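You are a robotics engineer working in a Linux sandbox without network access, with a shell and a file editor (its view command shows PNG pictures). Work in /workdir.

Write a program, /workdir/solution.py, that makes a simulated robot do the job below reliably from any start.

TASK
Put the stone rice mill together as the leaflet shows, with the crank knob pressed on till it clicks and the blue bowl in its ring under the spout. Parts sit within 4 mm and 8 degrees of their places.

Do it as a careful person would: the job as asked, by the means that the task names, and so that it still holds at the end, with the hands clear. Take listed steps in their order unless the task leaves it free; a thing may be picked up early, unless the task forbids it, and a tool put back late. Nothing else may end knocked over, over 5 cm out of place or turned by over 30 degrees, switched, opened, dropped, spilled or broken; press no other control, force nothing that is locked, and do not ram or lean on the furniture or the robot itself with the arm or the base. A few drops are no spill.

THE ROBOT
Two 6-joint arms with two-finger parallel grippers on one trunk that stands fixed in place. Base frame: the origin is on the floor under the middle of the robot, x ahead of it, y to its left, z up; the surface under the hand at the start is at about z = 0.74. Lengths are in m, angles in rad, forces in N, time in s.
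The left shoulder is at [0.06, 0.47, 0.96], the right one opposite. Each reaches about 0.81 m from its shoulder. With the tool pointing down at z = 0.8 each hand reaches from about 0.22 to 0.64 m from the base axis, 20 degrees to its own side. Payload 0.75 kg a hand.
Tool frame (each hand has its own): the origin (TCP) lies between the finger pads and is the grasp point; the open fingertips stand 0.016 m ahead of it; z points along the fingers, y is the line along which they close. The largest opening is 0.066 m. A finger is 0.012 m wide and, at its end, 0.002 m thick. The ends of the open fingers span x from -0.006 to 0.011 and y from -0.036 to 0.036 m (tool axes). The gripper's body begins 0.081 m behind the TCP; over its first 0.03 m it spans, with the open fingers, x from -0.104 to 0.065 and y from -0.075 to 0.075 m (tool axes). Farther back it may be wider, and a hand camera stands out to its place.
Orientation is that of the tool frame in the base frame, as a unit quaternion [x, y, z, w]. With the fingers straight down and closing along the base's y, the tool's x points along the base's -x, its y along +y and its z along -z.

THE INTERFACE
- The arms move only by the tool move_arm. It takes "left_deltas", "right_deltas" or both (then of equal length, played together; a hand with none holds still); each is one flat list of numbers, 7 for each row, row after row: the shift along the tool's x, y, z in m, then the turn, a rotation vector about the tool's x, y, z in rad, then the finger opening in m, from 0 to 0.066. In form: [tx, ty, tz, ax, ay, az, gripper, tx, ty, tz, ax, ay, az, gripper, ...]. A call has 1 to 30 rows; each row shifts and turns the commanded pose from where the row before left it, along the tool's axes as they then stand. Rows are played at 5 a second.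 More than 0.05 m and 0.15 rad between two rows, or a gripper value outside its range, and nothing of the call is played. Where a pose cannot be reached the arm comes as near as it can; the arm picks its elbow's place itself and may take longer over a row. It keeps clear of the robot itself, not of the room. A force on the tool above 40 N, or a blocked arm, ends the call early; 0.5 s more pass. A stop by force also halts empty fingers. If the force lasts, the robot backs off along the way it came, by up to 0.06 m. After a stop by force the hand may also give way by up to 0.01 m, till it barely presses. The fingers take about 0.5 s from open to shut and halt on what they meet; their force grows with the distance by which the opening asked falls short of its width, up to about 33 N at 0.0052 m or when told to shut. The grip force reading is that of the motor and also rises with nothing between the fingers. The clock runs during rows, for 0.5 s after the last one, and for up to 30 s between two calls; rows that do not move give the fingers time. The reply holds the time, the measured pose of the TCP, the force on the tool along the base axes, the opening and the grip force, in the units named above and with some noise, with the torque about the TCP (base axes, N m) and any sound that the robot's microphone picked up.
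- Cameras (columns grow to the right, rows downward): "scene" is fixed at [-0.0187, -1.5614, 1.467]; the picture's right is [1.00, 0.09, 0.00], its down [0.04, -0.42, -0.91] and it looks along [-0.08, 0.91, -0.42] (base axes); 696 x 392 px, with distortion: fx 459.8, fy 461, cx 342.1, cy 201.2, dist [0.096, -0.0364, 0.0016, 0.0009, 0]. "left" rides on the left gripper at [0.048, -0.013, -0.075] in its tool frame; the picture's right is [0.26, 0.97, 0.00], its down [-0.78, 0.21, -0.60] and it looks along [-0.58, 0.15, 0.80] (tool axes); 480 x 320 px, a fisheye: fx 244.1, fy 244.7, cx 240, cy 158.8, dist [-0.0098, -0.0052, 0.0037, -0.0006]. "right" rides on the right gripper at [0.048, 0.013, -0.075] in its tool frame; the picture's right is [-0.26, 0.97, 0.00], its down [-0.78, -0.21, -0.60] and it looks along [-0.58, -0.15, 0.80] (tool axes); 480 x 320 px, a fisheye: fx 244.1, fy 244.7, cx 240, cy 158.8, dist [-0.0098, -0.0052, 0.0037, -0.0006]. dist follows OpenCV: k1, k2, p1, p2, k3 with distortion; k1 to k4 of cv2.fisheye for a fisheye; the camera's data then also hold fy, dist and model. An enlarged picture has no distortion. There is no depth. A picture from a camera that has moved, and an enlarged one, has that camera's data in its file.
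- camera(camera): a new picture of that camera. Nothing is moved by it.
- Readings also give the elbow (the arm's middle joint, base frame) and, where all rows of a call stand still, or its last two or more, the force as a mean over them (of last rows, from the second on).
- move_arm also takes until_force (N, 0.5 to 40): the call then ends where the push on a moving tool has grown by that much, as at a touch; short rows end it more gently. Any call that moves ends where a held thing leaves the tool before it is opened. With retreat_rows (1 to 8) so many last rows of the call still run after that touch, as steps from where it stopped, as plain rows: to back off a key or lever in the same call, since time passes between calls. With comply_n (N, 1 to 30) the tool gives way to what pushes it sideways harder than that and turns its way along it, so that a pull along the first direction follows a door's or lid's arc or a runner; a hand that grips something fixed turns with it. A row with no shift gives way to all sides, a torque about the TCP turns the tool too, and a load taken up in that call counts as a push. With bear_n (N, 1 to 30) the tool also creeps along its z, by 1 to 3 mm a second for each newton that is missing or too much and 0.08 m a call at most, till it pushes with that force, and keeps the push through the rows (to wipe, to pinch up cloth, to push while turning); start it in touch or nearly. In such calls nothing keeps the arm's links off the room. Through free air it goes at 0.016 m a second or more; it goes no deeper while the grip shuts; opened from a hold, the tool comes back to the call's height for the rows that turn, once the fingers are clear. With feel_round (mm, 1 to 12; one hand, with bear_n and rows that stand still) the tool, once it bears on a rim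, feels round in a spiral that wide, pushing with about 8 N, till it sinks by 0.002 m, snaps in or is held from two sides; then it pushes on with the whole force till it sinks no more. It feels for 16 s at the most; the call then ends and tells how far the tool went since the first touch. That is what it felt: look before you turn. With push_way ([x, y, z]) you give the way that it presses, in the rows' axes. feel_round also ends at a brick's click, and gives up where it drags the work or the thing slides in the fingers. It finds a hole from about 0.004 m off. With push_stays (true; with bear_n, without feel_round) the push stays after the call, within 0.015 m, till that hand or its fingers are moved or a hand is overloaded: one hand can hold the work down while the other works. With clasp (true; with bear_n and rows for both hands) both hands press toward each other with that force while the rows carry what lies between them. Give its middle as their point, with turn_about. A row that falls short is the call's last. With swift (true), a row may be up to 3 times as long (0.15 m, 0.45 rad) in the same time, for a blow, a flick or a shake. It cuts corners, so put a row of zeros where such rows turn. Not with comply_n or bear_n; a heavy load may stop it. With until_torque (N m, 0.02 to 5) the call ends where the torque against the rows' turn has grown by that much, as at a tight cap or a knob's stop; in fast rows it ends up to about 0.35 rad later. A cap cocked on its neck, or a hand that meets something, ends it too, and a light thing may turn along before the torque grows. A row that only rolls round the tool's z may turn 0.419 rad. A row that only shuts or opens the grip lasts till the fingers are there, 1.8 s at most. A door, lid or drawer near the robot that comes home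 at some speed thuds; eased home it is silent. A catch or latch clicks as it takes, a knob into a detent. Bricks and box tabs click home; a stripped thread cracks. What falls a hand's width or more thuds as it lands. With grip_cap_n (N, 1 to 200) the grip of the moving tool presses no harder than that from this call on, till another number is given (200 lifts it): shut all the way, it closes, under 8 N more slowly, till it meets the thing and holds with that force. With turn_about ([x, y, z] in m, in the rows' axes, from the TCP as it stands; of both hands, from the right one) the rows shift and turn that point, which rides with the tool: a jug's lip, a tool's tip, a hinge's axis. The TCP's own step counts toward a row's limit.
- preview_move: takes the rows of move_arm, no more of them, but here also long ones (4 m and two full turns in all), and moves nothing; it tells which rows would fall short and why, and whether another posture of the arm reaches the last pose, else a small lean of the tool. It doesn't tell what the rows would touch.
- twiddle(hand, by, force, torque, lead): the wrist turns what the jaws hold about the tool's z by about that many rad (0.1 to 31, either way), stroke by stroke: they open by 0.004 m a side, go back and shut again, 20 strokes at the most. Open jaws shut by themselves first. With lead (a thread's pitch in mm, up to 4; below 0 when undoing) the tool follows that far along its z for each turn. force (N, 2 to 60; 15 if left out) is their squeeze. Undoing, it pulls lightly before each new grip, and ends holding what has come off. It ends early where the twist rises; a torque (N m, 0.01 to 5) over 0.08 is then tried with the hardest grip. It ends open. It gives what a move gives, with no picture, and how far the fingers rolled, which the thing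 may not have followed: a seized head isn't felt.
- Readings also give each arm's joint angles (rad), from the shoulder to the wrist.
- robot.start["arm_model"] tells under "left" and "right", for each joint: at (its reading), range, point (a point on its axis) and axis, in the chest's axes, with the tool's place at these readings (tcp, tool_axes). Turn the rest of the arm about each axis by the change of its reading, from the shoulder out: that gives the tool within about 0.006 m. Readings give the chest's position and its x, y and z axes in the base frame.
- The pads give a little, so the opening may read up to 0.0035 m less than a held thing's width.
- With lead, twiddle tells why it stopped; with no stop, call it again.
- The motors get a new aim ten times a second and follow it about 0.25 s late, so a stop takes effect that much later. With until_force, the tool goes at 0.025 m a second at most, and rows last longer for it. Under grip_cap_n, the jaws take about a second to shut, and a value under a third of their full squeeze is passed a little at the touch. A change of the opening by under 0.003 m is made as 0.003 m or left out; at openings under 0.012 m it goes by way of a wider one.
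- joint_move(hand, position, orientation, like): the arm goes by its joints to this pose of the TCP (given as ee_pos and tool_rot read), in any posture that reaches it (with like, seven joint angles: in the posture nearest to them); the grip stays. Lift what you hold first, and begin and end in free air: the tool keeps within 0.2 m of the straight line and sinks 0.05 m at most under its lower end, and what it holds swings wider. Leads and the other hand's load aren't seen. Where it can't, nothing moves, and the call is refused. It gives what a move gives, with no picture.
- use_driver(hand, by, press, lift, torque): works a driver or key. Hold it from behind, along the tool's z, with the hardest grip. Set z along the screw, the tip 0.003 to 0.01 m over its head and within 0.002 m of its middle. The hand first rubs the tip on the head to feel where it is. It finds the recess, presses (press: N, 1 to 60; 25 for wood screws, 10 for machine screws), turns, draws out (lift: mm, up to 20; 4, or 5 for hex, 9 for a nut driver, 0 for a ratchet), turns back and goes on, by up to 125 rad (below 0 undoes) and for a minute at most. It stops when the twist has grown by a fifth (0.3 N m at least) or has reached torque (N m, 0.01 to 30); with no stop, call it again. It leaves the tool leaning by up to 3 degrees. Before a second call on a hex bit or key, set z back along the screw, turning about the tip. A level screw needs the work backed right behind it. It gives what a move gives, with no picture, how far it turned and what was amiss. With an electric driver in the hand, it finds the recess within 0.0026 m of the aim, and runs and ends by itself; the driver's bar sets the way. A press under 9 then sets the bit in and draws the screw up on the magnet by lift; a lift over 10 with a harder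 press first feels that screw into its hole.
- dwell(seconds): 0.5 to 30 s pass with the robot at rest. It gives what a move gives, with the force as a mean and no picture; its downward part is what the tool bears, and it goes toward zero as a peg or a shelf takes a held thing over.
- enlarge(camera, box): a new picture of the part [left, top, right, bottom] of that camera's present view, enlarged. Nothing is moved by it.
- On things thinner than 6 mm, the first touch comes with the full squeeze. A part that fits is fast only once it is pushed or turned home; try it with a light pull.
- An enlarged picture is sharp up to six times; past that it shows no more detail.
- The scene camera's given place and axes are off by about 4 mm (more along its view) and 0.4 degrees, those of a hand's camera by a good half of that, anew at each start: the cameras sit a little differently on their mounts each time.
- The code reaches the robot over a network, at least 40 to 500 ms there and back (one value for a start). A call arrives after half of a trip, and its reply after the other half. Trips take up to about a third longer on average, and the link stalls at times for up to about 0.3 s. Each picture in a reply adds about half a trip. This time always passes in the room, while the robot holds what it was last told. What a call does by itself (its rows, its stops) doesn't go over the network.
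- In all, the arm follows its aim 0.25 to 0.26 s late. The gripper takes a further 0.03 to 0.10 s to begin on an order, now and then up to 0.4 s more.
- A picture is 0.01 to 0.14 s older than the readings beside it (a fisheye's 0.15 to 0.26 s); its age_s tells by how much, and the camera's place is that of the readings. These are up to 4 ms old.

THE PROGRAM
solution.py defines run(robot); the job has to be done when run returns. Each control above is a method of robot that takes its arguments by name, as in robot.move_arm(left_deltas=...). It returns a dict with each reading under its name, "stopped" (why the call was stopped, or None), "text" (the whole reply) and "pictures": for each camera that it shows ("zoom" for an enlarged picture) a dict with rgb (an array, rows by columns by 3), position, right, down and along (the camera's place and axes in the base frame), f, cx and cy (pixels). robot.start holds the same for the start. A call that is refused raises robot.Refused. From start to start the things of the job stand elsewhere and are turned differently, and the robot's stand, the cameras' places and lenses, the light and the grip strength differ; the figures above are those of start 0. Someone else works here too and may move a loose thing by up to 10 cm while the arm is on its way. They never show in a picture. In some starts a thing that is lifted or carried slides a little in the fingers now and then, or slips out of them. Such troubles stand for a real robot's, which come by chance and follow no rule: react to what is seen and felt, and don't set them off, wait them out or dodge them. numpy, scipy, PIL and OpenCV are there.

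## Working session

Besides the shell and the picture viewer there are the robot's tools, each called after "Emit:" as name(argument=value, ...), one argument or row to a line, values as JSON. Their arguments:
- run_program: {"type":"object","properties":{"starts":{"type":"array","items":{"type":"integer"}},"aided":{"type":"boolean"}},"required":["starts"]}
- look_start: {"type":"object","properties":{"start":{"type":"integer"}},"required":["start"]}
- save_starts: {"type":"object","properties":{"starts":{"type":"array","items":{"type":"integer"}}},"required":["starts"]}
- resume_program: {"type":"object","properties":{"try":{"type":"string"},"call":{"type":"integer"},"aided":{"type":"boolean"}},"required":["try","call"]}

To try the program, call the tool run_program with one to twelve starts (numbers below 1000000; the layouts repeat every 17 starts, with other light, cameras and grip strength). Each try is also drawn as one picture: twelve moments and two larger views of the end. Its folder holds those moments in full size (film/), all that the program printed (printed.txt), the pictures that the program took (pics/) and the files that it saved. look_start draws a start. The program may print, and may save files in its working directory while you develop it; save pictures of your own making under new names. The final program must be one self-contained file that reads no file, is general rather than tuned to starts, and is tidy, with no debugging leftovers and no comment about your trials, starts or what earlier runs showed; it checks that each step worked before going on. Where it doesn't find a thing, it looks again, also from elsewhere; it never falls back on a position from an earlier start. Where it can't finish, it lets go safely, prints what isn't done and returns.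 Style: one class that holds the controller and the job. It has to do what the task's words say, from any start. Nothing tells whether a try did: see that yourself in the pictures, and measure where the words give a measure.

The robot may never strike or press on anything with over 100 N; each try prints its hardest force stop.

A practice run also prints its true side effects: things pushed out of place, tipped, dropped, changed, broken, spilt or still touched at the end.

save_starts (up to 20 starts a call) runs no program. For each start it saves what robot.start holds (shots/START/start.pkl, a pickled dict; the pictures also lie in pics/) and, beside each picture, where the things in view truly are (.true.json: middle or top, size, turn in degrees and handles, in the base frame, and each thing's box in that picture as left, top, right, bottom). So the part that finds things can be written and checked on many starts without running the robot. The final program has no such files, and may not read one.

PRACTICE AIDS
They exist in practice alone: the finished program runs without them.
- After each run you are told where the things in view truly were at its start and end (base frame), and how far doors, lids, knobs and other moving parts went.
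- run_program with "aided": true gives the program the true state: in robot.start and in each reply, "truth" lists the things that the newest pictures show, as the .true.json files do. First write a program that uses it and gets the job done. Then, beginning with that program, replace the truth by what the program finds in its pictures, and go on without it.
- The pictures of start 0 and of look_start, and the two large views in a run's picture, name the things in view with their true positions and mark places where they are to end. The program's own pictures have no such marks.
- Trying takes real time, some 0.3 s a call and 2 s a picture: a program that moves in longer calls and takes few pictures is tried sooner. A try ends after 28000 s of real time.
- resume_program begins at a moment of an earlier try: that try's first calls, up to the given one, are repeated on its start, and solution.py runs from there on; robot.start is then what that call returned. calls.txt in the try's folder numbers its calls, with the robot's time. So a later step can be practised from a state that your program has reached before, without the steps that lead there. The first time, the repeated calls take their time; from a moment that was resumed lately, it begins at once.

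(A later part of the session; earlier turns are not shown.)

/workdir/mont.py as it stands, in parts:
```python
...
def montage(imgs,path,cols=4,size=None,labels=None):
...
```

```bash
cd /workdir && cat vis0.py && cat shapefit.py && cat t5.py
```

```text
import numpy as np, cv2
from geo import *
from types import SimpleNamespace as NS

def make_view(p):
    T=pose(np.c_[p['right'],p['down'],p['along']],p['position'])
    u,_,vt=np.linalg.svd(T[:3,:3]);T[:3,:3]=u@vt
    img=p['rgb'].astype(np.float32)+12
    return NS(T=T,f=p['f'],fy=p.get('fy',p['f']),cx=p['cx'],cy=p['cy'],dist=p.get('dist'),model=p.get('model'),rgb=p['rgb'],img=np.log(cv2.GaussianBlur(img,(0,0),0.7)),lin=cv2.GaussianBlur(img,(0,0),0.7))
def inv(T): return pose(T[:3,:3].T,-T[:3,:3].T@T[:3,3])
def apply(T,P): return np.asarray(P)@T[:3,:3].T+T[:3,3]
def project(v,X):
    """camera-frame points to pixels"""
    if v.model=='fisheye':
        r=np.hypot(X[...,0],X[...,1])+1e-12;t=np.arctan2(r,X[...,2]);k=v.dist;t2=t*t
        s=t*(1+t2*(k[0]+t2*(k[1]+t2*(k[2]+t2*k[3]))))/r
    else: s=1/np.maximum(X[...,2],1e-4)
    return np.stack([v.cx+v.f*s*X[...,0],v.cy+v.fy*s*X[...,1]],-1)

def rev_contour(prof,eye,step):
    """closed profile (counter-clockwise in r,z). returns points, tangents, normals, ids"""
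    prof=np.asarray(prof,float);d=np.roll(prof,-1,0)-prof;L=np.hypot(*d.T);n=np.c_[d[:,1],-d[:,0]]/L[:,None]
    rho=np.hypot(eye[0],eye[1])+1e-9;fe=np.arctan2(eye[1],eye[0])
    P=[];Tn=[];N=[];I=[]
    for i,(r,z) in enumerate(prof):
        if r>1e-6:
            m=max(12,int(2*np.pi*r/step));a=(np.arange(m)+0.37*i%1)*2*np.pi/m;c,s=np.cos(a),np.sin(a)
            face=[k[0]*(rho*np.cos(a-fe)-r)+k[1]*(eye[2]-z)>0 for k in(n[i-1],n[i])]
            keep=(face[0]!=face[1])|(face[0]&face[1]&(n[i-1]@n[i]<0.9))
            b=unit(n[i-1]+n[i])
            P.append(np.c_[r*c,r*s,z+0*c][keep]);Tn.append(np.c_[-s,c,0*c][keep]);N.append(np.c_[b[0]*c,b[0]*s,b[1]+0*c][keep]);I.append(np.full(keep.sum(),i))
        if n[i,0]>0.02:
            c=(n[i,0]*r+n[i,1]*(z-eye[2]))/(n[i,0]*rho)
            if abs(c)<1:
                m=max(1,int(L[i]/step));t=(np.arange(m)+0.5)/m;rr=r+t*d[i,0];zz=z+t*d[i,1]
                for a in(fe+np.arccos(c),fe-np.arccos(c)):
                    ca,sa=np.cos(a),np.sin(a)
                    P.append(np.c_[rr*ca,rr*sa,zz]);Tn.append(np.tile([d[i,0]*ca,d[i,0]*sa,d[i,1]],(m,1))/L[i]);N.append(np.tile([n[i,0]*ca,n[i,0]*sa,n[i,1]],(m,1)));I.append(np.full(m,100+i))
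    return [np.concatenate(x) for x in(P,Tn,N,I)]
def box_contour(lo,hi,step):
    lo,hi=np.array(lo,float),np.array(hi,float);P=[];Tn=[];N=[];I=[];k=0
    for a in range(3):
        b,c=(a+1)%3,(a+2)%3;m=max(1,int((hi[a]-lo[a])/step))
        for sb in(0,1):
            for sc in(0,1):
                p=np.zeros((m,3));p[:,a]=lo[a]+(np.arange(m)+.5)/m*(hi[a]-lo[a]);p[:,b]=(lo,hi)[sb][b];p[:,c]=(lo,hi)[sc][c]
                n=np.zeros(3);n[b]=(2*sb-1)*.707;n[c]=(2*sc-1)*.707
                P.append(p);Tn.append(np.tile(np.eye(3)[a],(m,1)));N.append(np.tile(n,(m,1)));I.append(np.full(m,k));k+=1
    return [np.concatenate(x) for x in(P,Tn,N,I)]
def rev_hit(prof,P,D):
    """smallest t>0 at which P+tD meets the solid of revolution"""
    prof=np.asarray(prof,float);r0,z0=prof.T;r1,z1=np.roll(prof,-1,0).T
    z1=np.where(abs(z1-z0)<1e-6,z0+1e-6,z1);k=(r1-r0)/(z1-z0)
    px,py,pz=(P[:,i,None] for i in range(3));dx,dy,dz=(D[:,i,None] for i in range(3))
    g=r0+k*(pz-z0);A=dx*dx+dy*dy-(k*dz)**2;B=px*dx+py*dy-g*k*dz;C=px*px+py*py-g*g
    flat=abs(k)>200
    with np.errstate(all='ignore'):
        root=np.sqrt(B*B-A*C);best=np.full(len(P),np.inf)
        for sg in(-1,1):
            t=np.where(flat,(z0-pz)/dz,(-B+sg*root)/A)
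            u=np.where(flat,(np.hypot(px+t*dx,py+t*dy)-r0)/(r1-r0),(pz+t*dz-z0)/(z1-z0))
            best=np.minimum(best,np.where((t>0)&(u>=0)&(u<=1)&(r0+r1>0),t,np.inf).min(1))
    return best
def box_hit(lo,hi,P,D):
    with np.errstate(all='ignore'):
        a=(np.array(lo)-P)/D;b=(np.array(hi)-P)/D
    t0=np.minimum(a,b).max(1);t1=np.maximum(a,b).min(1)
    return np.where((t1>t0)&(t1>0),np.maximum(t0,0),np.inf)
def hit(shape,P,D):
    t=np.full(len(P),np.inf)
    for s in shape:
        t=np.minimum(t,rev_hit(s[2],P-s[1],D) if s[0]=='rev' else box_hit(s[1],s[2],P,D))
    return t
def contour(shape,eye,step):
    out=[]
    for k,s in enumerate(shape):
        if s[0]=='rev':
            c=rev_contour(s[2],eye-s[1],step);c[0]=c[0]+s[1]
        else: c=box_contour(s[1],s[2],step)
        c[3]=c[3]+1000*k;out.append(c)
    P,Tn,N,I=[np.concatenate(x) for x in zip(*out)]
    Q=P+0.0003*N;ok=hit(shape,Q,eye-Q)>1
    return P[ok],Tn[ok],N[ok],I[ok]
def edges(v,uv,nrm,L,K=3):
    """edge candidates along the normals: offsets (N,K) and strengths"""
    s=np.arange(-L-1,L+1.01,0.5);tan=np.c_[-nrm[:,1],nrm[:,0]];prof=0
    for o in(-1.5,0,1.5):
        m=(uv[:,None]+s[None,:,None]*nrm[:,None]+o*tan[:,None]).astype(np.float32)
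        prof=prof+cv2.remap(v.lin,m[...,0],m[...,1],cv2.INTER_LINEAR,borderMode=cv2.BORDER_REPLICATE)/3
    g=np.linalg.norm(prof[:,2:]-prof[:,:-2],axis=2);s=s[1:-1]
    mid=g[:,1:-1];peak=np.where((mid>g[:,:-2])&(mid>=g[:,2:]),mid,0)
    idx=np.argsort(-peak,1)[:,:K];ar=np.arange(len(g))[:,None]
    a,b,c=g[ar,idx],g[ar,idx+1],g[ar,idx+2]
    return s[idx+1]+0.25*np.clip((a-c)/(a-2*b+c-1e-9),-1,1),peak[ar,idx]/prof[ar,idx+2].mean(2)
def draw(v,uv,col=(255,0,255),img=None,S=2):
    if img is None: img=cv2.resize(np.clip(v.rgb*1.5,0,255).astype(np.uint8),None,fx=S,fy=S,interpolation=cv2.INTER_CUBIC)
    for p in uv:
        if abs(p).max()<5000: cv2.circle(img,(int(round((p[0]+.5)*S-.5)),int(round((p[1]+.5)*S-.5))),1,col,-1)
    return img
def mill_shape(p):
    g=lambda k:p[k]*1e-3
    prof=[(0,g('zb')),(g('R'),g('zb')),(g('R'),g('zr')),(g('Ri'),g('zr')),(g('Ri'),g('zf')),(g('Rs'),g('zf')),(g('Rs'),g('zs')),(g('rh'),g('zs')),(g('rh'),g('zs')-0.022),(0,g('zs')-0.022)]
    ring=[(g('r1'),g('zp')),(g('r2'),g('zp')),(g('r2'),g('zg')),(g('r1'),g('zg'))]
    return [('rev',np.zeros(3),prof),('box',(g('x0'),-g('w'),0),(g('x1'),g('w'),g('zp'))),('rev',np.array([g('xr'),0,0]),ring),
      ('box',(g('R')-0.004,-g('ws'),g('s0')),(g('xs'),g('ws'),g('s1'))),
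      ('box',(g('l0'),-g('wl'),g('zp')),(g('l1'),g('wl'),g('zb'))),('box',(-g('l1'),-g('wl'),g('zp')),(-g('l0'),g('wl'),g('zb')))]
MILL=dict(zb=76,R=100,zr=108,Ri=91,zf=92,Rs=62,zs=112,rh=9,r1=27,r2=31,zp=12,zg=16,x0=-100,x1=225,w=75,xr=170,ws=20,s0=84,s1=92,xs=140,l0=42,l1=58,wl=65)

def orient_map(v,blur):
    gx=cv2.Sobel(v.img,-1,1,0)/8;gy=cv2.Sobel(v.img,-1,0,1)/8
    a=(gx*gx-gy*gy).sum(2);b=2*(gx*gy).sum(2);t=(gx*gx+gy*gy).sum(2)+0.03**2
    return cv2.GaussianBlur(np.dstack([a/t,b/t]),(0,0),blur)
def img_normals(v,M,P,Tn):
    uv=project(v,apply(M,P));d=project(v,apply(M,P+1e-4*Tn))-uv;d/=np.linalg.norm(d,axis=1,keepdims=True)+1e-12
    return uv,np.c_[-d[:,1],d[:,0]]
def inside(v,uv,m=3):
    h,w=v.img.shape[:2];return (uv[...,0]>m)&(uv[...,0]<w-1-m)&(uv[...,1]>m)&(uv[...,1]<h-1-m)
def dark_mask(v):
    g=cv2.GaussianBlur(v.rgb,(0,0),1.5).astype(np.float32);m=((g.max(2)<42)&(g[...,0]<1.35*g[...,2]+4)).astype(np.uint8)
    m=cv2.morphologyEx(m,cv2.MORPH_OPEN,np.ones((5,5)));n,lab=cv2.connectedComponents(m)
    keep=np.unique(lab[-1]);m=np.isin(lab,keep[keep>0]).astype(np.uint8)
    return cv2.dilate(m,np.ones((9,9)))>0
def coarse(v,shape,M,rng,rolls):
    P,Tn,N,I=contour(shape,inv(M)[:3,3],0.005);O=orient_map(v,1.5);O[v.mask]=0;best=(-1e9,)
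    c=apply(M,P).mean(0);ax=unit(c);e1=unit(np.cross([0,1,0],ax));e2=np.cross(ax,e1)
    for lvl,(rg,st,rl) in enumerate(((rng,0.012,rolls),(0.02,0.006,(-.02,0,.02)))):
      g=np.arange(-rg,rg+1e-6,st);W=(g[:,None,None]*e1+g[None,:,None]*e2).reshape(-1,3);Rs=Rotation.from_rotvec(W).as_matrix()
      best=(-1e9,)
      for r in rl:
       for sc in (-0.008,0,0.008):
        M1=pose(rot(r*ax),sc*ax)@M;uv,n=img_normals(v,M1,P,Tn);code=np.c_[n[:,0]**2-n[:,1]**2,2*n[:,0]*n[:,1]]
        U=project(v,np.einsum('kij,nj->kni',Rs,apply(M1,P)));ok=inside(v,U);U=np.where(ok[...,None],U,0).round().astype(int)
        s=((O[U[...,1],U[...,0]]*code).sum(2)*ok).sum(1);k=s.argmax()
        if s[k]>best[0]: best=(s[k],pose(Rs[k],np.zeros(3))@M1)
      M=best[1]
    return M,best[0]/len(P)
def twist(x,c=np.zeros(3)):
    R=rot(x[:3]);return pose(R,x[3:]+c-R@c)
def assoc(off,st,r,sig):
    w=np.minimum(st/0.08,1)**2*np.exp(-0.5*((off-r[:,None])/sig)**2)
    tot=w.sum(1);return (w*off).sum(1)/(tot+1e-9),tot/(tot+0.08)
def refine(v,shape,M,sched=((8,3),(5,1.5),(3,0.8),(3,0.6)),step=0.002):
    for L,sig in sched:
        P,Tn,N,I=contour(shape,inv(M)[:3,3],step);uv,n=img_normals(v,M,P,Tn);ok=inside(v,uv)
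        ok[ok]=~v.mask[uv[ok,1].astype(int),uv[ok,0].astype(int)];P,uv,n,I,Tn=P[ok],uv[ok],n[ok],I[ok],Tn[ok]
        off,st=edges(v,uv,n,L);X=apply(M,P);c=X.mean(0)
        J=np.stack([((project(v,apply(twist(np.eye(6)[k]*1e-5,c),X))-uv)*n).sum(1)/1e-5 for k in range(6)],1)
        x=np.zeros(6);prior=np.diag(1/np.array([.05]*3+[.01]*3)**2)
        for it in range(8):
            y,w=assoc(off,st,J@x,sig);H=J.T@(J*w[:,None])/sig**2+prior;x=np.linalg.solve(H,J.T@(w*y)/sig**2)
        M=twist(x,c)@M
    return M,NS(P=P,I=I,w=w,res=y-J@x,n=n,uv=uv,y=y,Tn=Tn)
from vis0 import *
def raw(shape,eye,step):
    out=[]
    for k,s in enumerate(shape):
        if s[0]=='rev':
            c=rev_contour(s[2],eye-s[1],step);c[0]=c[0]+s[1]
        else: c=box_contour(s[1],s[2],step)
        c[3]=c[3]+1000*k;out.append(c)
    return [np.concatenate(x) for x in zip(*out)]
def shapefit(fn,par,views,Ms,fixed=(),sched=((5,1.5),(4,1.0),(3,0.7),(3,0.6)),step=0.00213,skip=None,psig=2.0,pose_sig=(.05,.01)):
    par=dict(par);keys=[k for k in par if k not in fixed];Ms=list(Ms);n=len(keys)
    for L,sig in sched:
        data=[]
        for v,M in zip(views,Ms):
            eye=inv(M)[:3,3];sh=fn(par);P,Tn,N,I=raw(sh,eye,step);Q=P+0.0003*N
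            uv,nr=img_normals(v,M,P,Tn);ok=(hit(sh,Q,eye-Q)>1)&inside(v,uv)
            if skip: ok&=~skip(P,I)
            ok[ok]=~v.mask[uv[ok,1].astype(int),uv[ok,0].astype(int)]
            Js=np.zeros((ok.sum(),n))
            for j,k in enumerate(keys):
                for d in(1e-5,-1e-5):
                    P2=raw(fn({**par,k:par[k]+d}),eye,step)[0]
                    if len(P2)==len(P): Js[:,j]=((project(v,apply(M,P2[ok]))-uv[ok])*nr[ok]).sum(1)/d;break
            uv,nr=uv[ok],nr[ok];X=apply(M,P[ok]);c=X.mean(0)
            Jp=np.stack([((project(v,apply(twist(np.eye(6)[k]*1e-5,c),X))-uv)*nr).sum(1)/1e-5 for k in range(6)],1)
            data.append((Js,Jp,c,*edges(v,uv,nr,L)))
        xs=np.zeros(n);xp=np.zeros((len(views),6));pr=np.diag(1/np.array([pose_sig[0]]*3+[pose_sig[1]]*3)**2)
        for it in range(10):
            S=np.eye(n)/psig**2;g=np.zeros(n);keep=[];ws=[]
            for (Js,Jp,c,off,st),x in zip(data,xp):
                y,w=assoc(off,st,Js@xs+Jp@x,sig);ws.append(w.mean());w=w/sig**2
                Hi=np.linalg.inv(Jp.T@(Jp*w[:,None])+pr);C=Js.T@(Jp*w[:,None]);gp=Jp.T@(w*y)
                S+=Js.T@(Js*w[:,None])-C@Hi@C.T;g+=Js.T@(w*y)-C@Hi@gp;keep.append((Hi,C,gp))
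            xs=np.linalg.solve(S,g);xp=np.array([Hi@(gp-C.T@xs) for Hi,C,gp in keep])
        for j,k in enumerate(keys): par[k]+=xs[j]
        Ms=[twist(x,d[2])@M for x,d,M in zip(xp,data,Ms)]
    sd=np.sqrt(np.diag(np.linalg.inv(S)))
    print('fit',round(np.mean(ws),3),' '.join('%s=%.2f(%.2f)'%(k,par[k],s) for k,s in zip(keys,sd)))
    return par,Ms
def overlay(v,shape,M,S=1.4,step=0.003,img=None,col=(0,255,0)):
    P=contour(shape,inv(M)[:3,3],step)[0];return draw(v,project(v,apply(M,P)),col,img=img,S=S)
def mill_shape(p):
    g=lambda k:p[k]*1e-3
    prof=[(0,g('zb')),(g('Rb'),g('zb')),(g('R'),g('zb2')),(g('R2'),g('zc')),(g('Rc'),g('zr')),(g('Ri'),g('zr')),(g('Ri2'),g('zf')),(g('Rs2'),g('zf')),(g('Rs'),g('zs')),(g('rh'),g('zs')),(g('rh'),g('zs')-0.022),(0,g('zs')-0.022)]
    ring=[(g('r1'),g('zp')),(g('r2'),g('zp')),(g('r2'),g('zg')),(g('r1'),g('zg'))]
    return [('rev',np.zeros(3),prof),('box',(g('x0'),-g('w'),0),(g('x1'),g('w'),g('zp'))),('rev',np.array([g('xr'),0,0]),ring),
      ('box',(g('R')-0.004,-g('ws'),g('s0')),(g('xs'),g('ws'),g('s1'))),
      ('box',(g('R')-0.004,-g('ws'),g('s1')),(g('xs2'),-g('wi'),g('s2'))),('box',(g('R')-0.004,g('wi'),g('s1')),(g('xs2'),g('ws'),g('s2'))),
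      ('box',(g('l0'),-g('wl'),g('zp')),(g('l1'),g('wl'),g('zb'))),('box',(-g('l1'),-g('wl'),g('zp')),(-g('l0'),g('wl'),g('zb')))]
MILL=dict(zb=72,Rb=94,zb2=77,R=100,R2=100,zc=107,Rc=97,zr=110,Ri=90,Ri2=90,zf=94,Rs2=62,Rs=62,zs=112,rh=9,r1=29,r2=33,zp=12,zg=16,x0=-100,x1=225,w=75,xr=170,ws=20,wi=13,s0=84,s1=94,s2=106,xs=140,xs2=140,l0=42,l1=58,wl=65)
from shapefit import *
import pickle
from scipy.optimize import least_squares
np.set_printoptions(precision=2,suppress=True,linewidth=170)
out=pickle.load(open('/tmp/err.pkl','rb'))
J=[0,1,3,4,5,6]
def lever(h,T,q):
    # horizontal reach of elbow, wrist, tool
    e=0.0595*np.cos(q[1])+0.3*np.sin(q[1]);w=e+0.3*np.sin(q[1]+q[3]);t=np.hypot(*(T[:2,3]-SH[h][:2]))
    return np.array([(e+w+t)/1.0,(w-e+t-e),(t-w)*5])
for st in(0,4):
 for mode in ('joint','joint+cam','joint+cam+sag','joint+cam+sag+play'):
  D=[o for (s,i),o in out.items() if s==st and o['w']>0.6]
  def res(x,pr=True):
    B=D[0]['B']@pose(rot_z(x[-3]),[x[-2],x[-1],0]);r=[]
    for o in D:
        p=x[:21] if o['h']=='right' else x[21:42]
        q=o['q'].copy();q=ik(o['h'],o['Tr']);q0=q.copy();q[J]+=p[:6]
        if 'sag' in mode: q[[1,3,5]]+=p[12:15]*lever(o['h'],o['Tr'],q0)
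        if 'play' in mode: q[J]+=p[15:21]*np.tanh((q0-ik(o['h'],o['cmd']))[J]/0.004)
        C=fk(o['h'],q)@inv(o['Tr'])@o['camT']
        if 'cam' in mode: C=C@twist(p[6:12])
        Mp=inv(C)@B;E=inv(o['M'])@Mp
        c=np.array([0,0,0.11]);d=apply(Mp,c)-apply(o['M'],c)
        r+=[*(rotvec(E[:3,:3])/0.005),*(d/0.001)]
    r=np.array(r)
    sg=np.r_[[.05]*6,[.005]*3,[.002]*3,[.03]*3,[.01]*6]
    return np.r_[r,x[:21]/sg,x[21:42]/sg,x[-3:]/[.006,.0005,.0005]] if pr else r
  s=least_squares(res,np.zeros(45),loss='soft_l1',x_scale=0.01);r=res(s.x,False).reshape(-1,6)
  print(st,mode,len(D),'rms deg',np.degrees(np.sqrt((r[:,:3]**2).mean(0))*.005),'mm',np.sqrt((r[:,3:]**2).mean(0)),'mill',np.degrees(s.x[-3]).round(2),s.x[-2:]*1e3)
  for p in(s.x[:21],s.x[21:42]): print('    ',np.degrees(p[:6]),np.degrees(p[6:9]),p[9:12]*1e3,np.degrees(p[12:15]),np.degrees(p[15:]))
```

```bash
cd /workdir && cat show_truth.py && python3 show_truth.py | head -120 && ls shots/0 shots/0/* | head -30 && cat shots/0/pics/000_scene.true.json | head -c 3000
```

```text
import json,sys
for s in range(17):
    d={}
    for c in ['scene','left','right']:
        for t in json.load(open(f'shots/{s}/pics/000_{c}.true.json'))['things']:
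            d[t['name']]=t
    print('start',s)
    for n,t in d.items():
        print('  %-16s'%n,t['centre'],t['size'],t['yaw'],t['tilt'],t['foot_top_z'],{k:v for k,v in t.items() if k not in('name','centre','size','yaw','tilt','foot_top_z','box')})
start 0
  mill base        [0.482, -0.097, 0.808] [0.325, 0.2, 0.112] -89.0 0 [0.752, 0.864] {}
  pivot peg        [0.476, -0.524, 0.748] [0.016, 0.016, 0.046] -7.0 90 [0.737, 0.759] {}
  bronze bush      [0.401, -0.327, 0.761] [0.025, 0.025, 0.018] -45.0 0 [0.752, 0.77] {}
  top stone        [0.43, 0.173, 0.782] [0.163, 0.128, 0.06] 87.0 0 [0.752, 0.812] {}
  crank pin        [0.274, -0.318, 0.797] [0.024, 0.024, 0.091] 160.0 0 [0.752, 0.843] {}
  crank grip       [0.323, 0.091, 0.779] [0.026, 0.026, 0.055] -126.0 0 [0.752, 0.807] {}
  rice hopper      [0.516, -0.376, 0.785] [0.058, 0.058, 0.066] 49.0 0 [0.752, 0.818] {}
  small blue bowl  [0.304, -0.102, 0.773] [0.09, 0.09, 0.043] -178.0 0 [0.752, 0.795] {}
  crank knob       [0.311, 0.319, 0.762] [0.027, 0.027, 0.021] 133.0 0 [0.752, 0.773] {}
  mill board       [0.441, -0.071, 0.753] [0.84, 0.36, 0.026] -89.0 0 [0.74, 0.766] {}
start 1
  mill base        [0.487, -0.098, 0.808] [0.325, 0.2, 0.112] -91.0 0 [0.752, 0.864] {}
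  pivot peg        [0.289, -0.532, 0.748] [0.016, 0.016, 0.046] -174.0 90 [0.737, 0.759] {}
  bronze bush      [0.455, -0.376, 0.761] [0.025, 0.025, 0.018] -82.0 0 [0.752, 0.77] {}
  top stone        [0.498, 0.247, 0.782] [0.163, 0.128, 0.06] 74.0 0 [0.752, 0.812] {}
  crank pin        [0.268, -0.451, 0.797] [0.024, 0.024, 0.091] 9.0 0 [0.752, 0.843] {}
  crank grip       [0.38, 0.11, 0.779] [0.026, 0.026, 0.055] 147.0 0 [0.752, 0.807] {}
  rice hopper      [0.605, -0.324, 0.785] [0.058, 0.058, 0.066] 81.0 0 [0.752, 0.818] {}
  small blue bowl  [0.309, -0.052, 0.773] [0.09, 0.09, 0.043] -179.0 0 [0.752, 0.795] {}
  crank knob       [0.358, 0.279, 0.762] [0.027, 0.027, 0.021] -154.0 0 [0.752, 0.773] {}
  mill board       [0.448, -0.07, 0.753] [0.84, 0.36, 0.026] -91.0 0 [0.74, 0.766] {}
start 2
  mill base        [0.525, 0.074, 0.808] [0.325, 0.2, 0.112] -164.0 0 [0.752, 0.864] {}
  pivot peg        [0.562, -0.365, 0.748] [0.016, 0.016, 0.046] 178.0 90 [0.737, 0.759] {}
  bronze bush      [0.478, -0.249, 0.761] [0.025, 0.025, 0.018] -91.0 0 [0.752, 0.77] {}
  top stone        [0.657, 0.38, 0.782] [0.163, 0.128, 0.06] 63.0 0 [0.752, 0.812] {}
  crank pin        [0.363, -0.3, 0.785] [0.024, 0.024, 0.091] -140.0 0 [0.74, 0.831] {}
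  crank grip       [0.497, 0.267, 0.779] [0.026, 0.026, 0.055] -14.0 0 [0.752, 0.807] {}
  rice hopper      [0.698, -0.18, 0.785] [0.058, 0.058, 0.066] -126.0 0 [0.752, 0.818] {}
  small blue bowl  [0.396, -0.168, 0.774] [0.09, 0.09, 0.043] -103.0 1 [0.752, 0.796] {}
  crank knob       [0.49, 0.457, 0.762] [0.027, 0.027, 0.021] -13.0 0 [0.752, 0.773] {}
  mill board       [0.551, 0.078, 0.753] [0.84, 0.36, 0.026] -90.0 0 [0.74, 0.766] {}
start 3
  mill base        [0.534, -0.09, 0.808] [0.325, 0.2, 0.112] -92.0 0 [0.752, 0.864] {}
  pivot peg        [0.491, -0.275, 0.775] [0.016, 0.016, 0.046] -26.0 0 [0.752, 0.798] {}
  bronze bush      [0.401, -0.402, 0.761] [0.025, 0.025, 0.018] -110.0 0 [0.752, 0.77] {}
  top stone        [0.499, 0.164, 0.782] [0.163, 0.128, 0.06] -11.0 0 [0.752, 0.812] {}
  crank pin        [0.429, -0.295, 0.797] [0.024, 0.024, 0.091] -77.0 0 [0.752, 0.843] {}
  crank grip       [0.351, 0.154, 0.779] [0.026, 0.026, 0.055] 26.0 0 [0.752, 0.807] {}
  rice hopper      [0.578, -0.344, 0.785] [0.058, 0.058, 0.066] -124.0 0 [0.752, 0.818] {}
  small blue bowl  [0.342, -0.172, 0.773] [0.09, 0.09, 0.043] -121.0 0 [0.752, 0.795] {}
  crank knob       [0.332, 0.227, 0.762] [0.027, 0.027, 0.021] -29.0 0 [0.752, 0.773] {}
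  mill board       [0.495, -0.061, 0.753] [0.84, 0.36, 0.026] -92.0 0 [0.74, 0.766] {}
start 4
  mill base        [0.492, 0.074, 0.808] [0.325, 0.2, 0.112] -91.0 0 [0.752, 0.864] {}
  pivot peg        [0.366, -0.223, 0.775] [0.016, 0.016, 0.046] 30.0 0 [0.752, 0.798] {}
  bronze bush      [0.299, -0.254, 0.761] [0.025, 0.025, 0.018] 115.0 0 [0.752, 0.77] {}
  top stone        [0.546, 0.342, 0.782] [0.163, 0.128, 0.06] -83.0 0 [0.752, 0.812] {}
  crank pin        [0.376, -0.279, 0.797] [0.024, 0.024, 0.091] 21.0 0 [0.752, 0.843] {}
  crank grip       [0.322, 0.176, 0.779] [0.026, 0.026, 0.055] 125.0 0 [0.752, 0.807] {}
  rice hopper      [0.659, -0.24, 0.761] [0.058, 0.058, 0.066] 86.0 73 [0.721, 0.801] {}
  small blue bowl  [0.323, -0.001, 0.773] [0.09, 0.09, 0.043] 96.0 0 [0.752, 0.795] {}
  crank knob       [0.303, 0.113, 0.762] [0.027, 0.027, 0.021] -76.0 0 [0.752, 0.773] {}
  mill board       [0.452, 0.103, 0.753] [0.84, 0.36, 0.026] -91.0 0 [0.74, 0.766] {}
start 5
  mill base        [0.54, -0.031, 0.808] [0.325, 0.2, 0.112] -89.0 0 [0.752, 0.864] {}
  pivot peg        [0.374, -0.383, 0.775] [0.016, 0.016, 0.046] 169.0 0 [0.752, 0.798] {}
  bronze bush      [0.444, -0.448, 0.753] [0.025, 0.025, 0.018] 0.0 90 [0.735, 0.77] {}
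  top stone        [0.587, 0.281, 0.782] [0.163, 0.128, 0.06] -32.0 0 [0.752, 0.812] {}
  crank pin        [0.429, -0.24, 0.797] [0.024, 0.024, 0.091] 19.0 0 [0.752, 0.843] {}
  crank grip       [0.355, 0.255, 0.779] [0.026, 0.026, 0.055] 15.0 0 [0.752, 0.807] {}
  rice hopper      [0.56, -0.368, 0.785] [0.058, 0.058, 0.066] 117.0 0 [0.752, 0.818] {}
  small blue bowl  [0.339, -0.065, 0.773] [0.09, 0.09, 0.043] 115.0 0 [0.752, 0.795] {}
  crank knob       [0.327, 0.128, 0.762] [0.027, 0.027, 0.021] -54.0 0 [0.752, 0.773] {}
  mill board       [0.5, -0.004, 0.753] [0.84, 0.36, 0.026] -89.0 0 [0.74, 0.766] {}
start 6
  mill base        [0.533, 0.054, 0.808] [0.325, 0.2, 0.112] -89.0 0 [0.752, 0.864] {}
  pivot peg        [0.349, 0.104, 0.775] [0.016, 0.016, 0.046] 2.0 0 [0.752, 0.798] {}
  bronze bush      [0.543, -0.186, 0.761] [0.025, 0.025, 0.018] 163.0 0 [0.752, 0.77] {}
  top stone        [0.562, 0.378, 0.782] [0.163, 0.128, 0.06] -98.0 0 [0.752, 0.812] {}
  crank pin        [0.417, -0.325, 0.797] [0.024, 0.024, 0.091] -3.0 0 [0.752, 0.843] {}
  crank grip       [0.423, 0.376, 0.779] [0.026, 0.026, 0.055] 95.0 0 [0.752, 0.807] {}
  rice hopper      [0.692, -0.184, 0.773] [0.058, 0.058, 0.066] 109.0 0 [0.74, 0.806] {}
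  small blue bowl  [0.337, 0.005, 0.773] [0.09, 0.09, 0.043] -2.0 0 [0.752, 0.795] {}
  crank knob       [0.429, 0.435, 0.762] [0.027, 0.027, 0.021] -15.0 0 [0.752, 0.773] {}
  mill board       [0.492, 0.08, 0.753] [0.84, 0.36, 0.026] -89.0 0 [0.74, 0.766] {}
start 7
  mill base        [0.586, 0.006, 0.808] [0.325, 0.2, 0.112] -93.0 0 [0.752, 0.864] {}
  pivot peg        [0.389, -0.24, 0.775] [0.016, 0.016, 0.046] -138.0 0 [0.752, 0.798] {}
  bronze bush      [0.588, -0.386, 0.761] [0.025, 0.025, 0.018] -54.0 0 [0.752, 0.77] {}
  top stone        [0.638, 0.265, 0.782] [0.163, 0.128, 0.06] 167.0 0 [0.752, 0.812] {}
  crank pin        [0.422, -0.387, 0.785] [0.024, 0.024, 0.091] 12.0 0 [0.74, 0.831] {}
  crank grip       [0.46, 0.185, 0.779] [0.026, 0.026, 0.055] 20.0 0 [0.752, 0.807] {}
  rice hopper      [0.663, -0.26, 0.785] [0.058, 0.058, 0.066] -167.0 0 [0.752, 0.818] {}
  small blue bowl  [0.393, -0.101, 0.773] [0.09, 0.09, 0.043] 146.0 0 [0.752, 0.795] {}
  crank knob       [0.472, 0.358, 0.762] [0.027, 0.027, 0.021] -93.0 0 [0.752, 0.773] {}
  mill board       [0.548, 0.036, 0.753] [0.84, 0.36, 0.026] -93.0 0 [0.74, 0.766] {}
start 8
  mill base        [0.541, -0.149, 0.808] [0.325, 0.2, 0.112] -90.0 0 [0.752, 0.864] {}
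  pivot peg        [0.544, -0.527, 0.775] [0.016, 0.016, 0.046] -76.0 0 [0.752, 0.798] {}
  bronze bush      [0.511, -0.342, 0.761] [0.025, 0.025, 0.018] 60.0 0 [0.752, 0.77] {}
  top stone        [0.503, 0.164, 0.782] [0.163, 0.128, 0.06] 101.0 0 [0.752, 0.812] {}
  crank pin        [0.331, -0.367, 0.797] [0.024, 0.024, 0.091] 113.0 0 [0.752, 0.843] {}
  crank grip       [0.354, -0.029, 0.779] [0.026, 0.026, 0.055] -155.0 0 [0.752, 0.807] {}
  rice hopper      [0.645, -0.484, 0.785] [0.058, 0.058, 0.066] 20.0 0 [0.752, 0.818] {}
  small blue bowl  [0.326, -0.27, 0.773] [0.09, 0.09, 0.043] 89.0 0 [0.752, 0.795] {}
  crank knob       [0.35, 0.22, 0.762] [0.027, 0.027, 0.021] -59.0 0 [0.752, 0.773] {}
  mill board       [0.501, -0.122, 0.753] [0.84, 0.36, 0.026] -90.0 0 [0.74, 0.766] {}
start 9
  mill base        [0.559, 0.139, 0.808] [0.325, 0.2, 0.112] -3.0 0 [0.752, 0.864] {}
  pivot peg        [0.39, -0.274, 0.748] [0.016, 0.016, 0.046] -1.0 90 [0.737, 0.759] {}
  bronze bush      [0.399, -0.123, 0.761] [0.025, 0.025, 0.018] 27.0 0 [0.752, 0.77] {}
  top stone        [0.543, 0.427, 0.782] [0.163, 0.128, 0.06] 165.0 0 [0.752, 0.812] {}
  crank pin        [0.586, -0.233, 0.797] [0.024, 0.024, 0.091] -7.0 0 [0.752, 0.843] {}
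  crank grip       [0.398, 0.361, 0.779] [0.026, 0.026, 0.055] 179.0 0 [0.752, 0.807] {}
  rice hopper      [0.633, -0.141, 0.785] [0.058, 0.058, 0.066] -35.0 0 [0.752, 0.818] {}
  small blue bowl  [0.315, -0.118, 0.773] [0.09, 0.09, 0.043] 2.0 0 [0.752, 0.795] {}
  crank knob       [0.316, 0.256, 0.762] [0.027, 0.027, 0.021] -169.0 0 [0.752, 0.773] {}
  mill board       [0.484, 0.181, 0.753] [0.84, 0.36, 0.026] -89.0 0 [0.74, 0.766] {}
start 10
  mill base        [0.491, -0.099, 0.808] [0.325, 0.2, 0.112] -90.0 0 [0.752, 0.864] {}
  pivot peg        [0.492, -0.459, 0.775] [0.016, 0.016, 0.046] -36.0 0 [0.752, 0.798] {}
  bronze bush      [0.402, -0.388, 0.761] [0.025, 0.025, 0.018] 126.0 0 [0.752, 0.77] {}
  top stone        [0.497, 0.211, 0.782] [0.163, 0.128, 0.06] 45.0 0 [0.752, 0.812] {}
  crank pin        [0.453, -0.391, 0.797] [0.024, 0.024, 0.091] -86.0 0 [0.752, 0.843] {}
  crank grip       [0.295, 0.057, 0.779] [0.026, 0.026, 0.055] 0.0 0 [0.752, 0.807] {}
  rice hopper      [0.663, -0.427, 0.761] [0.058, 0.058, 0.066] -92.0 74 [0.721, 0.802] {}
  small blue bowl  [0.309, -0.217, 0.773] [0.09, 0.09, 0.043] -177.0 0 [0.752, 0.795] {}
  crank knob       [0.284, 0.227, 0.762] [0.027, 0.027, 0.021] -82.0 0 [0.752, 0.773] {}
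shots/0/start.pkl

shots/0:
pics
start.pkl

shots/0/pics:
000_left.json
000_left.png
000_left.true.json
000_right.json
000_right.png
000_right.true.json
000_scene.json
000_scene.png
000_scene.true.json
{"time_s": 0.0, "things": [{"name": "mill base", "centre": [0.482, -0.097, 0.808], "size": [0.325, 0.2, 0.112], "yaw": -89.0, "tilt": 0, "foot_top_z": [0.752, 0.864], "box": [495, 173, 569, 246]}, {"name": "pivot peg", "centre": [0.476, -0.524, 0.748], "size": [0.016, 0.016, 0.046], "yaw": -7.0, "tilt": 90, "foot_top_z": [0.737, 0.759], "box": [568, 291, 579, 306]}, {"name": "bronze bush", "centre": [0.401, -0.327, 0.761], "size": [0.025, 0.025, 0.018], "yaw": -45.0, "tilt": 0, "foot_top_z": [0.752, 0.77], "box": [517, 248, 527, 257]}, {"name": "top stone", "centre": [0.43, 0.173, 0.782], "size": [0.163, 0.128, 0.06], "yaw": 87.0, "tilt": 0, "foot_top_z": [0.752, 0.812], "box": [479, 167, 501, 197]}, {"name": "crank pin", "centre": [0.274, -0.318, 0.797], "size": [0.024, 0.024, 0.091], "yaw": 160.0, "tilt": 0, "foot_top_z": [0.752, 0.843], "box": [473, 224, 482, 252]}, {"name": "crank grip", "centre": [0.323, 0.091, 0.779], "size": [0.026, 0.026, 0.055], "yaw": -126.0, "tilt": 0, "foot_top_z": [0.752, 0.807], "box": [467, 181, 476, 198]}, {"name": "rice hopper", "centre": [0.516, -0.376, 0.785], "size": [0.058, 0.058, 0.066], "yaw": 49.0, "tilt": 0, "foot_top_z": [0.752, 0.818], "box": [561, 241, 587, 269]}, {"name": "small blue bowl", "centre": [0.304, -0.102, 0.773], "size": [0.09, 0.09, 0.043], "yaw": -178.0, "tilt": 0, "foot_top_z": [0.752, 0.795], "box": [462, 203, 490, 223]}, {"name": "crank knob", "centre": [0.311, 0.319, 0.762], "size": [0.027, 0.027, 0.021], "yaw": 133.0, "tilt": 0, "foot_top_z": [0.752, 0.773], "box": [455, 169, 463, 176]}, {"name": "mill board",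 "centre": [0.441, -0.071, 0.753], "size": [0.84, 0.36, 0.026], "yaw": -89.0, "tilt": 0, "foot_top_z": [0.74, 0.766], "box": [444, 172, 633, 296]}]}
```

View /workdir/start0/pics/000_scene.png

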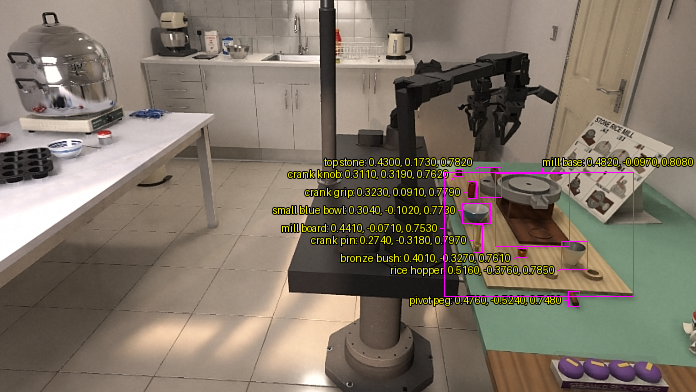

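```bash
cd /workdir && cat mont.py && python3 - <<'E'
import pickle,numpy as np
from mont import montage
L=pickle.load(open('runs/006_start0/log.pkl','rb'))
print([(i,p['tag'],p['cam'],round(p['f'])) for i,p in enumerate(L)])
for s in range(17):
    d=pickle.load(open(f'shots/{s}/start.pkl','rb'))
    print(s,d['chest position'],d['left_ee_pos'],d['right_ee_pos'],d['left_tool_rot'],d['right_tool_rot'],round(d['pictures']['left']['f'],1),d['pictures']['left']['cx'],d['pictures']['left']['cy'])
E
```

```text
import pickle,sys,numpy as np,cv2
from PIL import Image
def montage(imgs,path,cols=4,size=None,labels=None):
    size=size or (max(i.shape[1] for i in imgs),max(i.shape[0] for i in imgs))
    rows=(len(imgs)+cols-1)//cols
    W=np.zeros((rows*size[1],cols*size[0],3),np.uint8)
    for k,im in enumerate(imgs):
        s=min(size[0]/im.shape[1],size[1]/im.shape[0])
        im=cv2.resize(np.ascontiguousarray(im),None,fx=s,fy=s,interpolation=cv2.INTER_AREA if s<1 else cv2.INTER_CUBIC)[:size[1],:size[0]].copy()
        if labels is not None: cv2.putText(im,str(labels[k]),(3,14),0,0.45,(255,255,0),1)
        W[(k//cols)*size[1]:(k//cols)*size[1]+im.shape[0],(k%cols)*size[0]:(k%cols)*size[0]+im.shape[1]]=im
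    Image.fromarray(W).save(path)
[(0, 'fingers', 'right', 244), (1, 'fingers', 'right', 403), (2, 'fingers', 'right', 244), (3, 'fingers', 'right', 403), (4, 'fingers', 'right', 244), (5, 'fingers', 'right', 403), (6, 'fingers', 'right', 244), (7, 'fingers', 'right', 403), (8, 'pivot peg', 'right', 1183), (9, 'pivot peg', 'right', 1240), (10, 'pivot peg', 'right', 1326), (11, 'pivot peg', 'right', 1465), (12, 'rice hopper', 'right', 836), (13, 'rice hopper', 'right', 784), (14, 'rice hopper', 'right', 887), (15, 'rice hopper', 'right', 836), (16, 'bronze bush', 'right', 1596), (17, 'bronze bush', 'right', 1590), (18, 'bronze bush', 'right', 1585), (19, 'bronze bush', 'right', 1565), (20, 'crank pin', 'right', 677), (21, 'crank pin', 'right', 623), (22, 'crank pin', 'right', 650), (23, 'crank pin', 'right', 797), (24, 'small blue bowl', 'right', 731), (25, 'small blue bowl', 'right', 650), (26, 'small blue bowl', 'right', 743), (27, 'small blue bowl', 'right', 781), (28, 'ring', 'right', 686), (29, 'ring', 'right', 630), (30, 'ring', 'right', 622), (31, 'ring', 'right', 698), (32, 'spout', 'right', 692), (33, 'spout', 'right', 724), (34, 'spout', 'right', 706), (35, 'spout', 'right', 790), (36, 'hole', 'right', 1590), (37, 'hole', 'right', 1643), (38, 'hole', 'right', 1655), (39, 'rings', 'right', 376), (40, 'rings', 'right', 348), (41, 'rings', 'right', 335), (42, 'rings', 'right', 384), (43, 'fingers', 'left', 244), (44, 'fingers', 'left', 403), (45, 'fingers', 'left', 244), (46, 'fingers', 'left', 403), (47, 'fingers', 'left', 244), (48, 'fingers', 'left', 403), (49, 'fingers', 'left', 244), (50, 'fingers', 'left', 403), (51, 'top stone', 'left', 480), (52, 'top stone', 'left', 486), (53, 'top stone', 'left', 469), (54, 'top stone', 'left', 419), (55, 'barend', 'left',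 1235), (56, 'barend', 'left', 1205), (57, 'barend', 'left', 1342), (58, 'barend', 'left', 1242), (59, 'crank grip', 'left', 1071), (60, 'crank grip', 'left', 1081), (61, 'crank grip', 'left', 989), (62, 'crank grip', 'left', 1119), (63, 'crank knob', 'left', 1590), (64, 'crank knob', 'left', 1571), (65, 'crank knob', 'left', 1596), (66, 'crank knob', 'left', 1560)]
0 [0.0001, 0.0001, 0.9601] [0.2882, 0.0123, 1.0399] [0.311, -0.2798, 1.0974] [0.003, 1.0, 0.008, -0.003] [-0.001, 1.0, -0.004, -0.005] 244.1 240.0 158.8
1 [-0.0002, 0.0001, 0.9599] [0.2874, -0.0149, 1.0174] [0.382, -0.3385, 1.0747] [0.003, 1.0, 0.008, -0.004] [-0.001, 1.0, -0.003, -0.005] 244.1 240.0 158.8
2 [-0.0, -0.0001, 0.9601] [0.2763, 0.0833, 1.0548] [0.3212, -0.1461, 1.0201] [0.003, 1.0, 0.006, -0.004] [-0.003, 1.0, -0.006, -0.003] 244.1 240.0 158.8
3 [0.0001, 0.0001, 0.9601] [0.2863, 0.0353, 1.066] [0.3681, -0.3253, 1.0763] [0.003, 1.0, 0.007, -0.003] [-0.001, 1.0, -0.003, -0.007] 244.1 240.0 158.8
4 [0.0002, 0.0, 0.9599] [0.3453, 0.0708, 1.0179] [0.3522, -0.2246, 1.0448] [0.002, 1.0, 0.008, -0.003] [-0.002, 1.0, -0.004, -0.005] 244.1 240.0 158.8
5 [-0.0001, 0.0, 0.9599] [0.346, 0.0659, 1.0176] [0.339, -0.2444, 1.0995] [0.002, 1.0, 0.008, -0.004] [-0.001, 1.0, -0.004, -0.005] 244.1 240.0 158.8
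6 [-0.0001, -0.0001, 0.96] [0.2752, 0.0862, 1.0698] [0.3168, -0.1561, 1.0835] [0.002, 1.0, 0.007, -0.005] [-0.002, 1.0, -0.006, -0.004] 244.1 240.0 158.8
7 [0.0, -0.0001, 0.9601] [0.3458, 0.067, 1.0183] [0.395, -0.232, 1.0196] [0.001, 1.0, 0.007, -0.003] [-0.002, 1.0, -0.003, -0.004] 244.1 240.0 158.8
8 [-0.0, -0.0002, 0.9599] [0.2871, -0.0094, 1.0167] [0.3397, -0.315, 1.1071] [0.003, 1.0, 0.008, -0.004] [-0.001, 1.0, -0.004, -0.005] 244.1 240.0 158.8
9 [-0.0, -0.0002, 0.9599] [0.3221, 0.1462, 1.0562] [0.2613, -0.1232, 1.0756] [0.001, 1.0, 0.007, -0.005] [-0.001, 1.0, -0.007, -0.003] 244.1 240.0 158.8
10 [-0.0, 0.0001, 0.96] [0.3508, 0.0218, 1.0169] [0.3603, -0.4347, 1.0795] [0.004, 1.0, 0.007, -0.005] [-0.001, 1.0, 0.0, -0.006] 244.1 240.0 158.8
11 [-0.0001, -0.0001, 0.9601] [0.2874, -0.0148, 1.017] [0.3747, -0.4674, 1.0514] [0.003, 1.0, 0.009, -0.004] [0.002, 1.0, 0.001, -0.008] 244.1 240.0 158.8
12 [-0.0001, -0.0002, 0.96] [0.3413, 0.089, 1.0181] [0.3369, -0.2459, 1.058] [0.003, 1.0, 0.007, -0.005] [-0.002, 1.0, -0.004, -0.006] 244.1 240.0 158.8
13 [0.0001, -0.0001, 0.9599] [0.3438, 0.0786, 1.0178] [0.3006, -0.186, 1.0808] [0.002, 1.0, 0.008, -0.005] [-0.002, 1.0, -0.006, -0.005] 244.1 240.0 158.8
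14 [0.0001, 0.0001, 0.96] [0.3209, 0.1478, 1.0193] [0.3532, -0.2223, 1.0638] [0.002, 1.0, 0.007, -0.004] [-0.003, 1.0, -0.004, -0.006] 244.1 240.0 158.8
15 [0.0001, 0.0001, 0.9601] [0.2723, 0.2271, 1.1384] [0.3471, -0.06, 1.0175] [0.0, 1.0, 0.004, -0.005] [-0.002, 1.0, -0.006, -0.005] 244.1 240.0 158.8
16 [0.0, -0.0, 0.96] [0.3504, 0.0383, 1.0176] [0.3645, -0.3239, 1.1205] [0.002, 1.0, 0.007, -0.004] [-0.001, 1.0, -0.003, -0.006] 244.1 240.0 158.8
```

```bash
cd /workdir && python3 - <<'E'
import pickle,numpy as np
from mont import montage
L=pickle.load(open('runs/006_start0/log.pkl','rb'))
g=lambda im:np.clip(255*(im/255.)**0.7,0,255).astype(np.uint8)
montage([g(L[i]['rgb']) for i in (0,6,1,7,13,39,41,29)],'/tmp/a.png',4,(400,330))
ims=[pickle.load(open(f'shots/{s}/start.pkl','rb'))['pictures']['left']['rgb'] for s in (1,2,4,6,9,11,13,15,16)]
montage(ims,'/tmp/b.png',3,(480,320),labels=(1,2,4,6,9,11,13,15,16))
E
```

```text
(no output)
```

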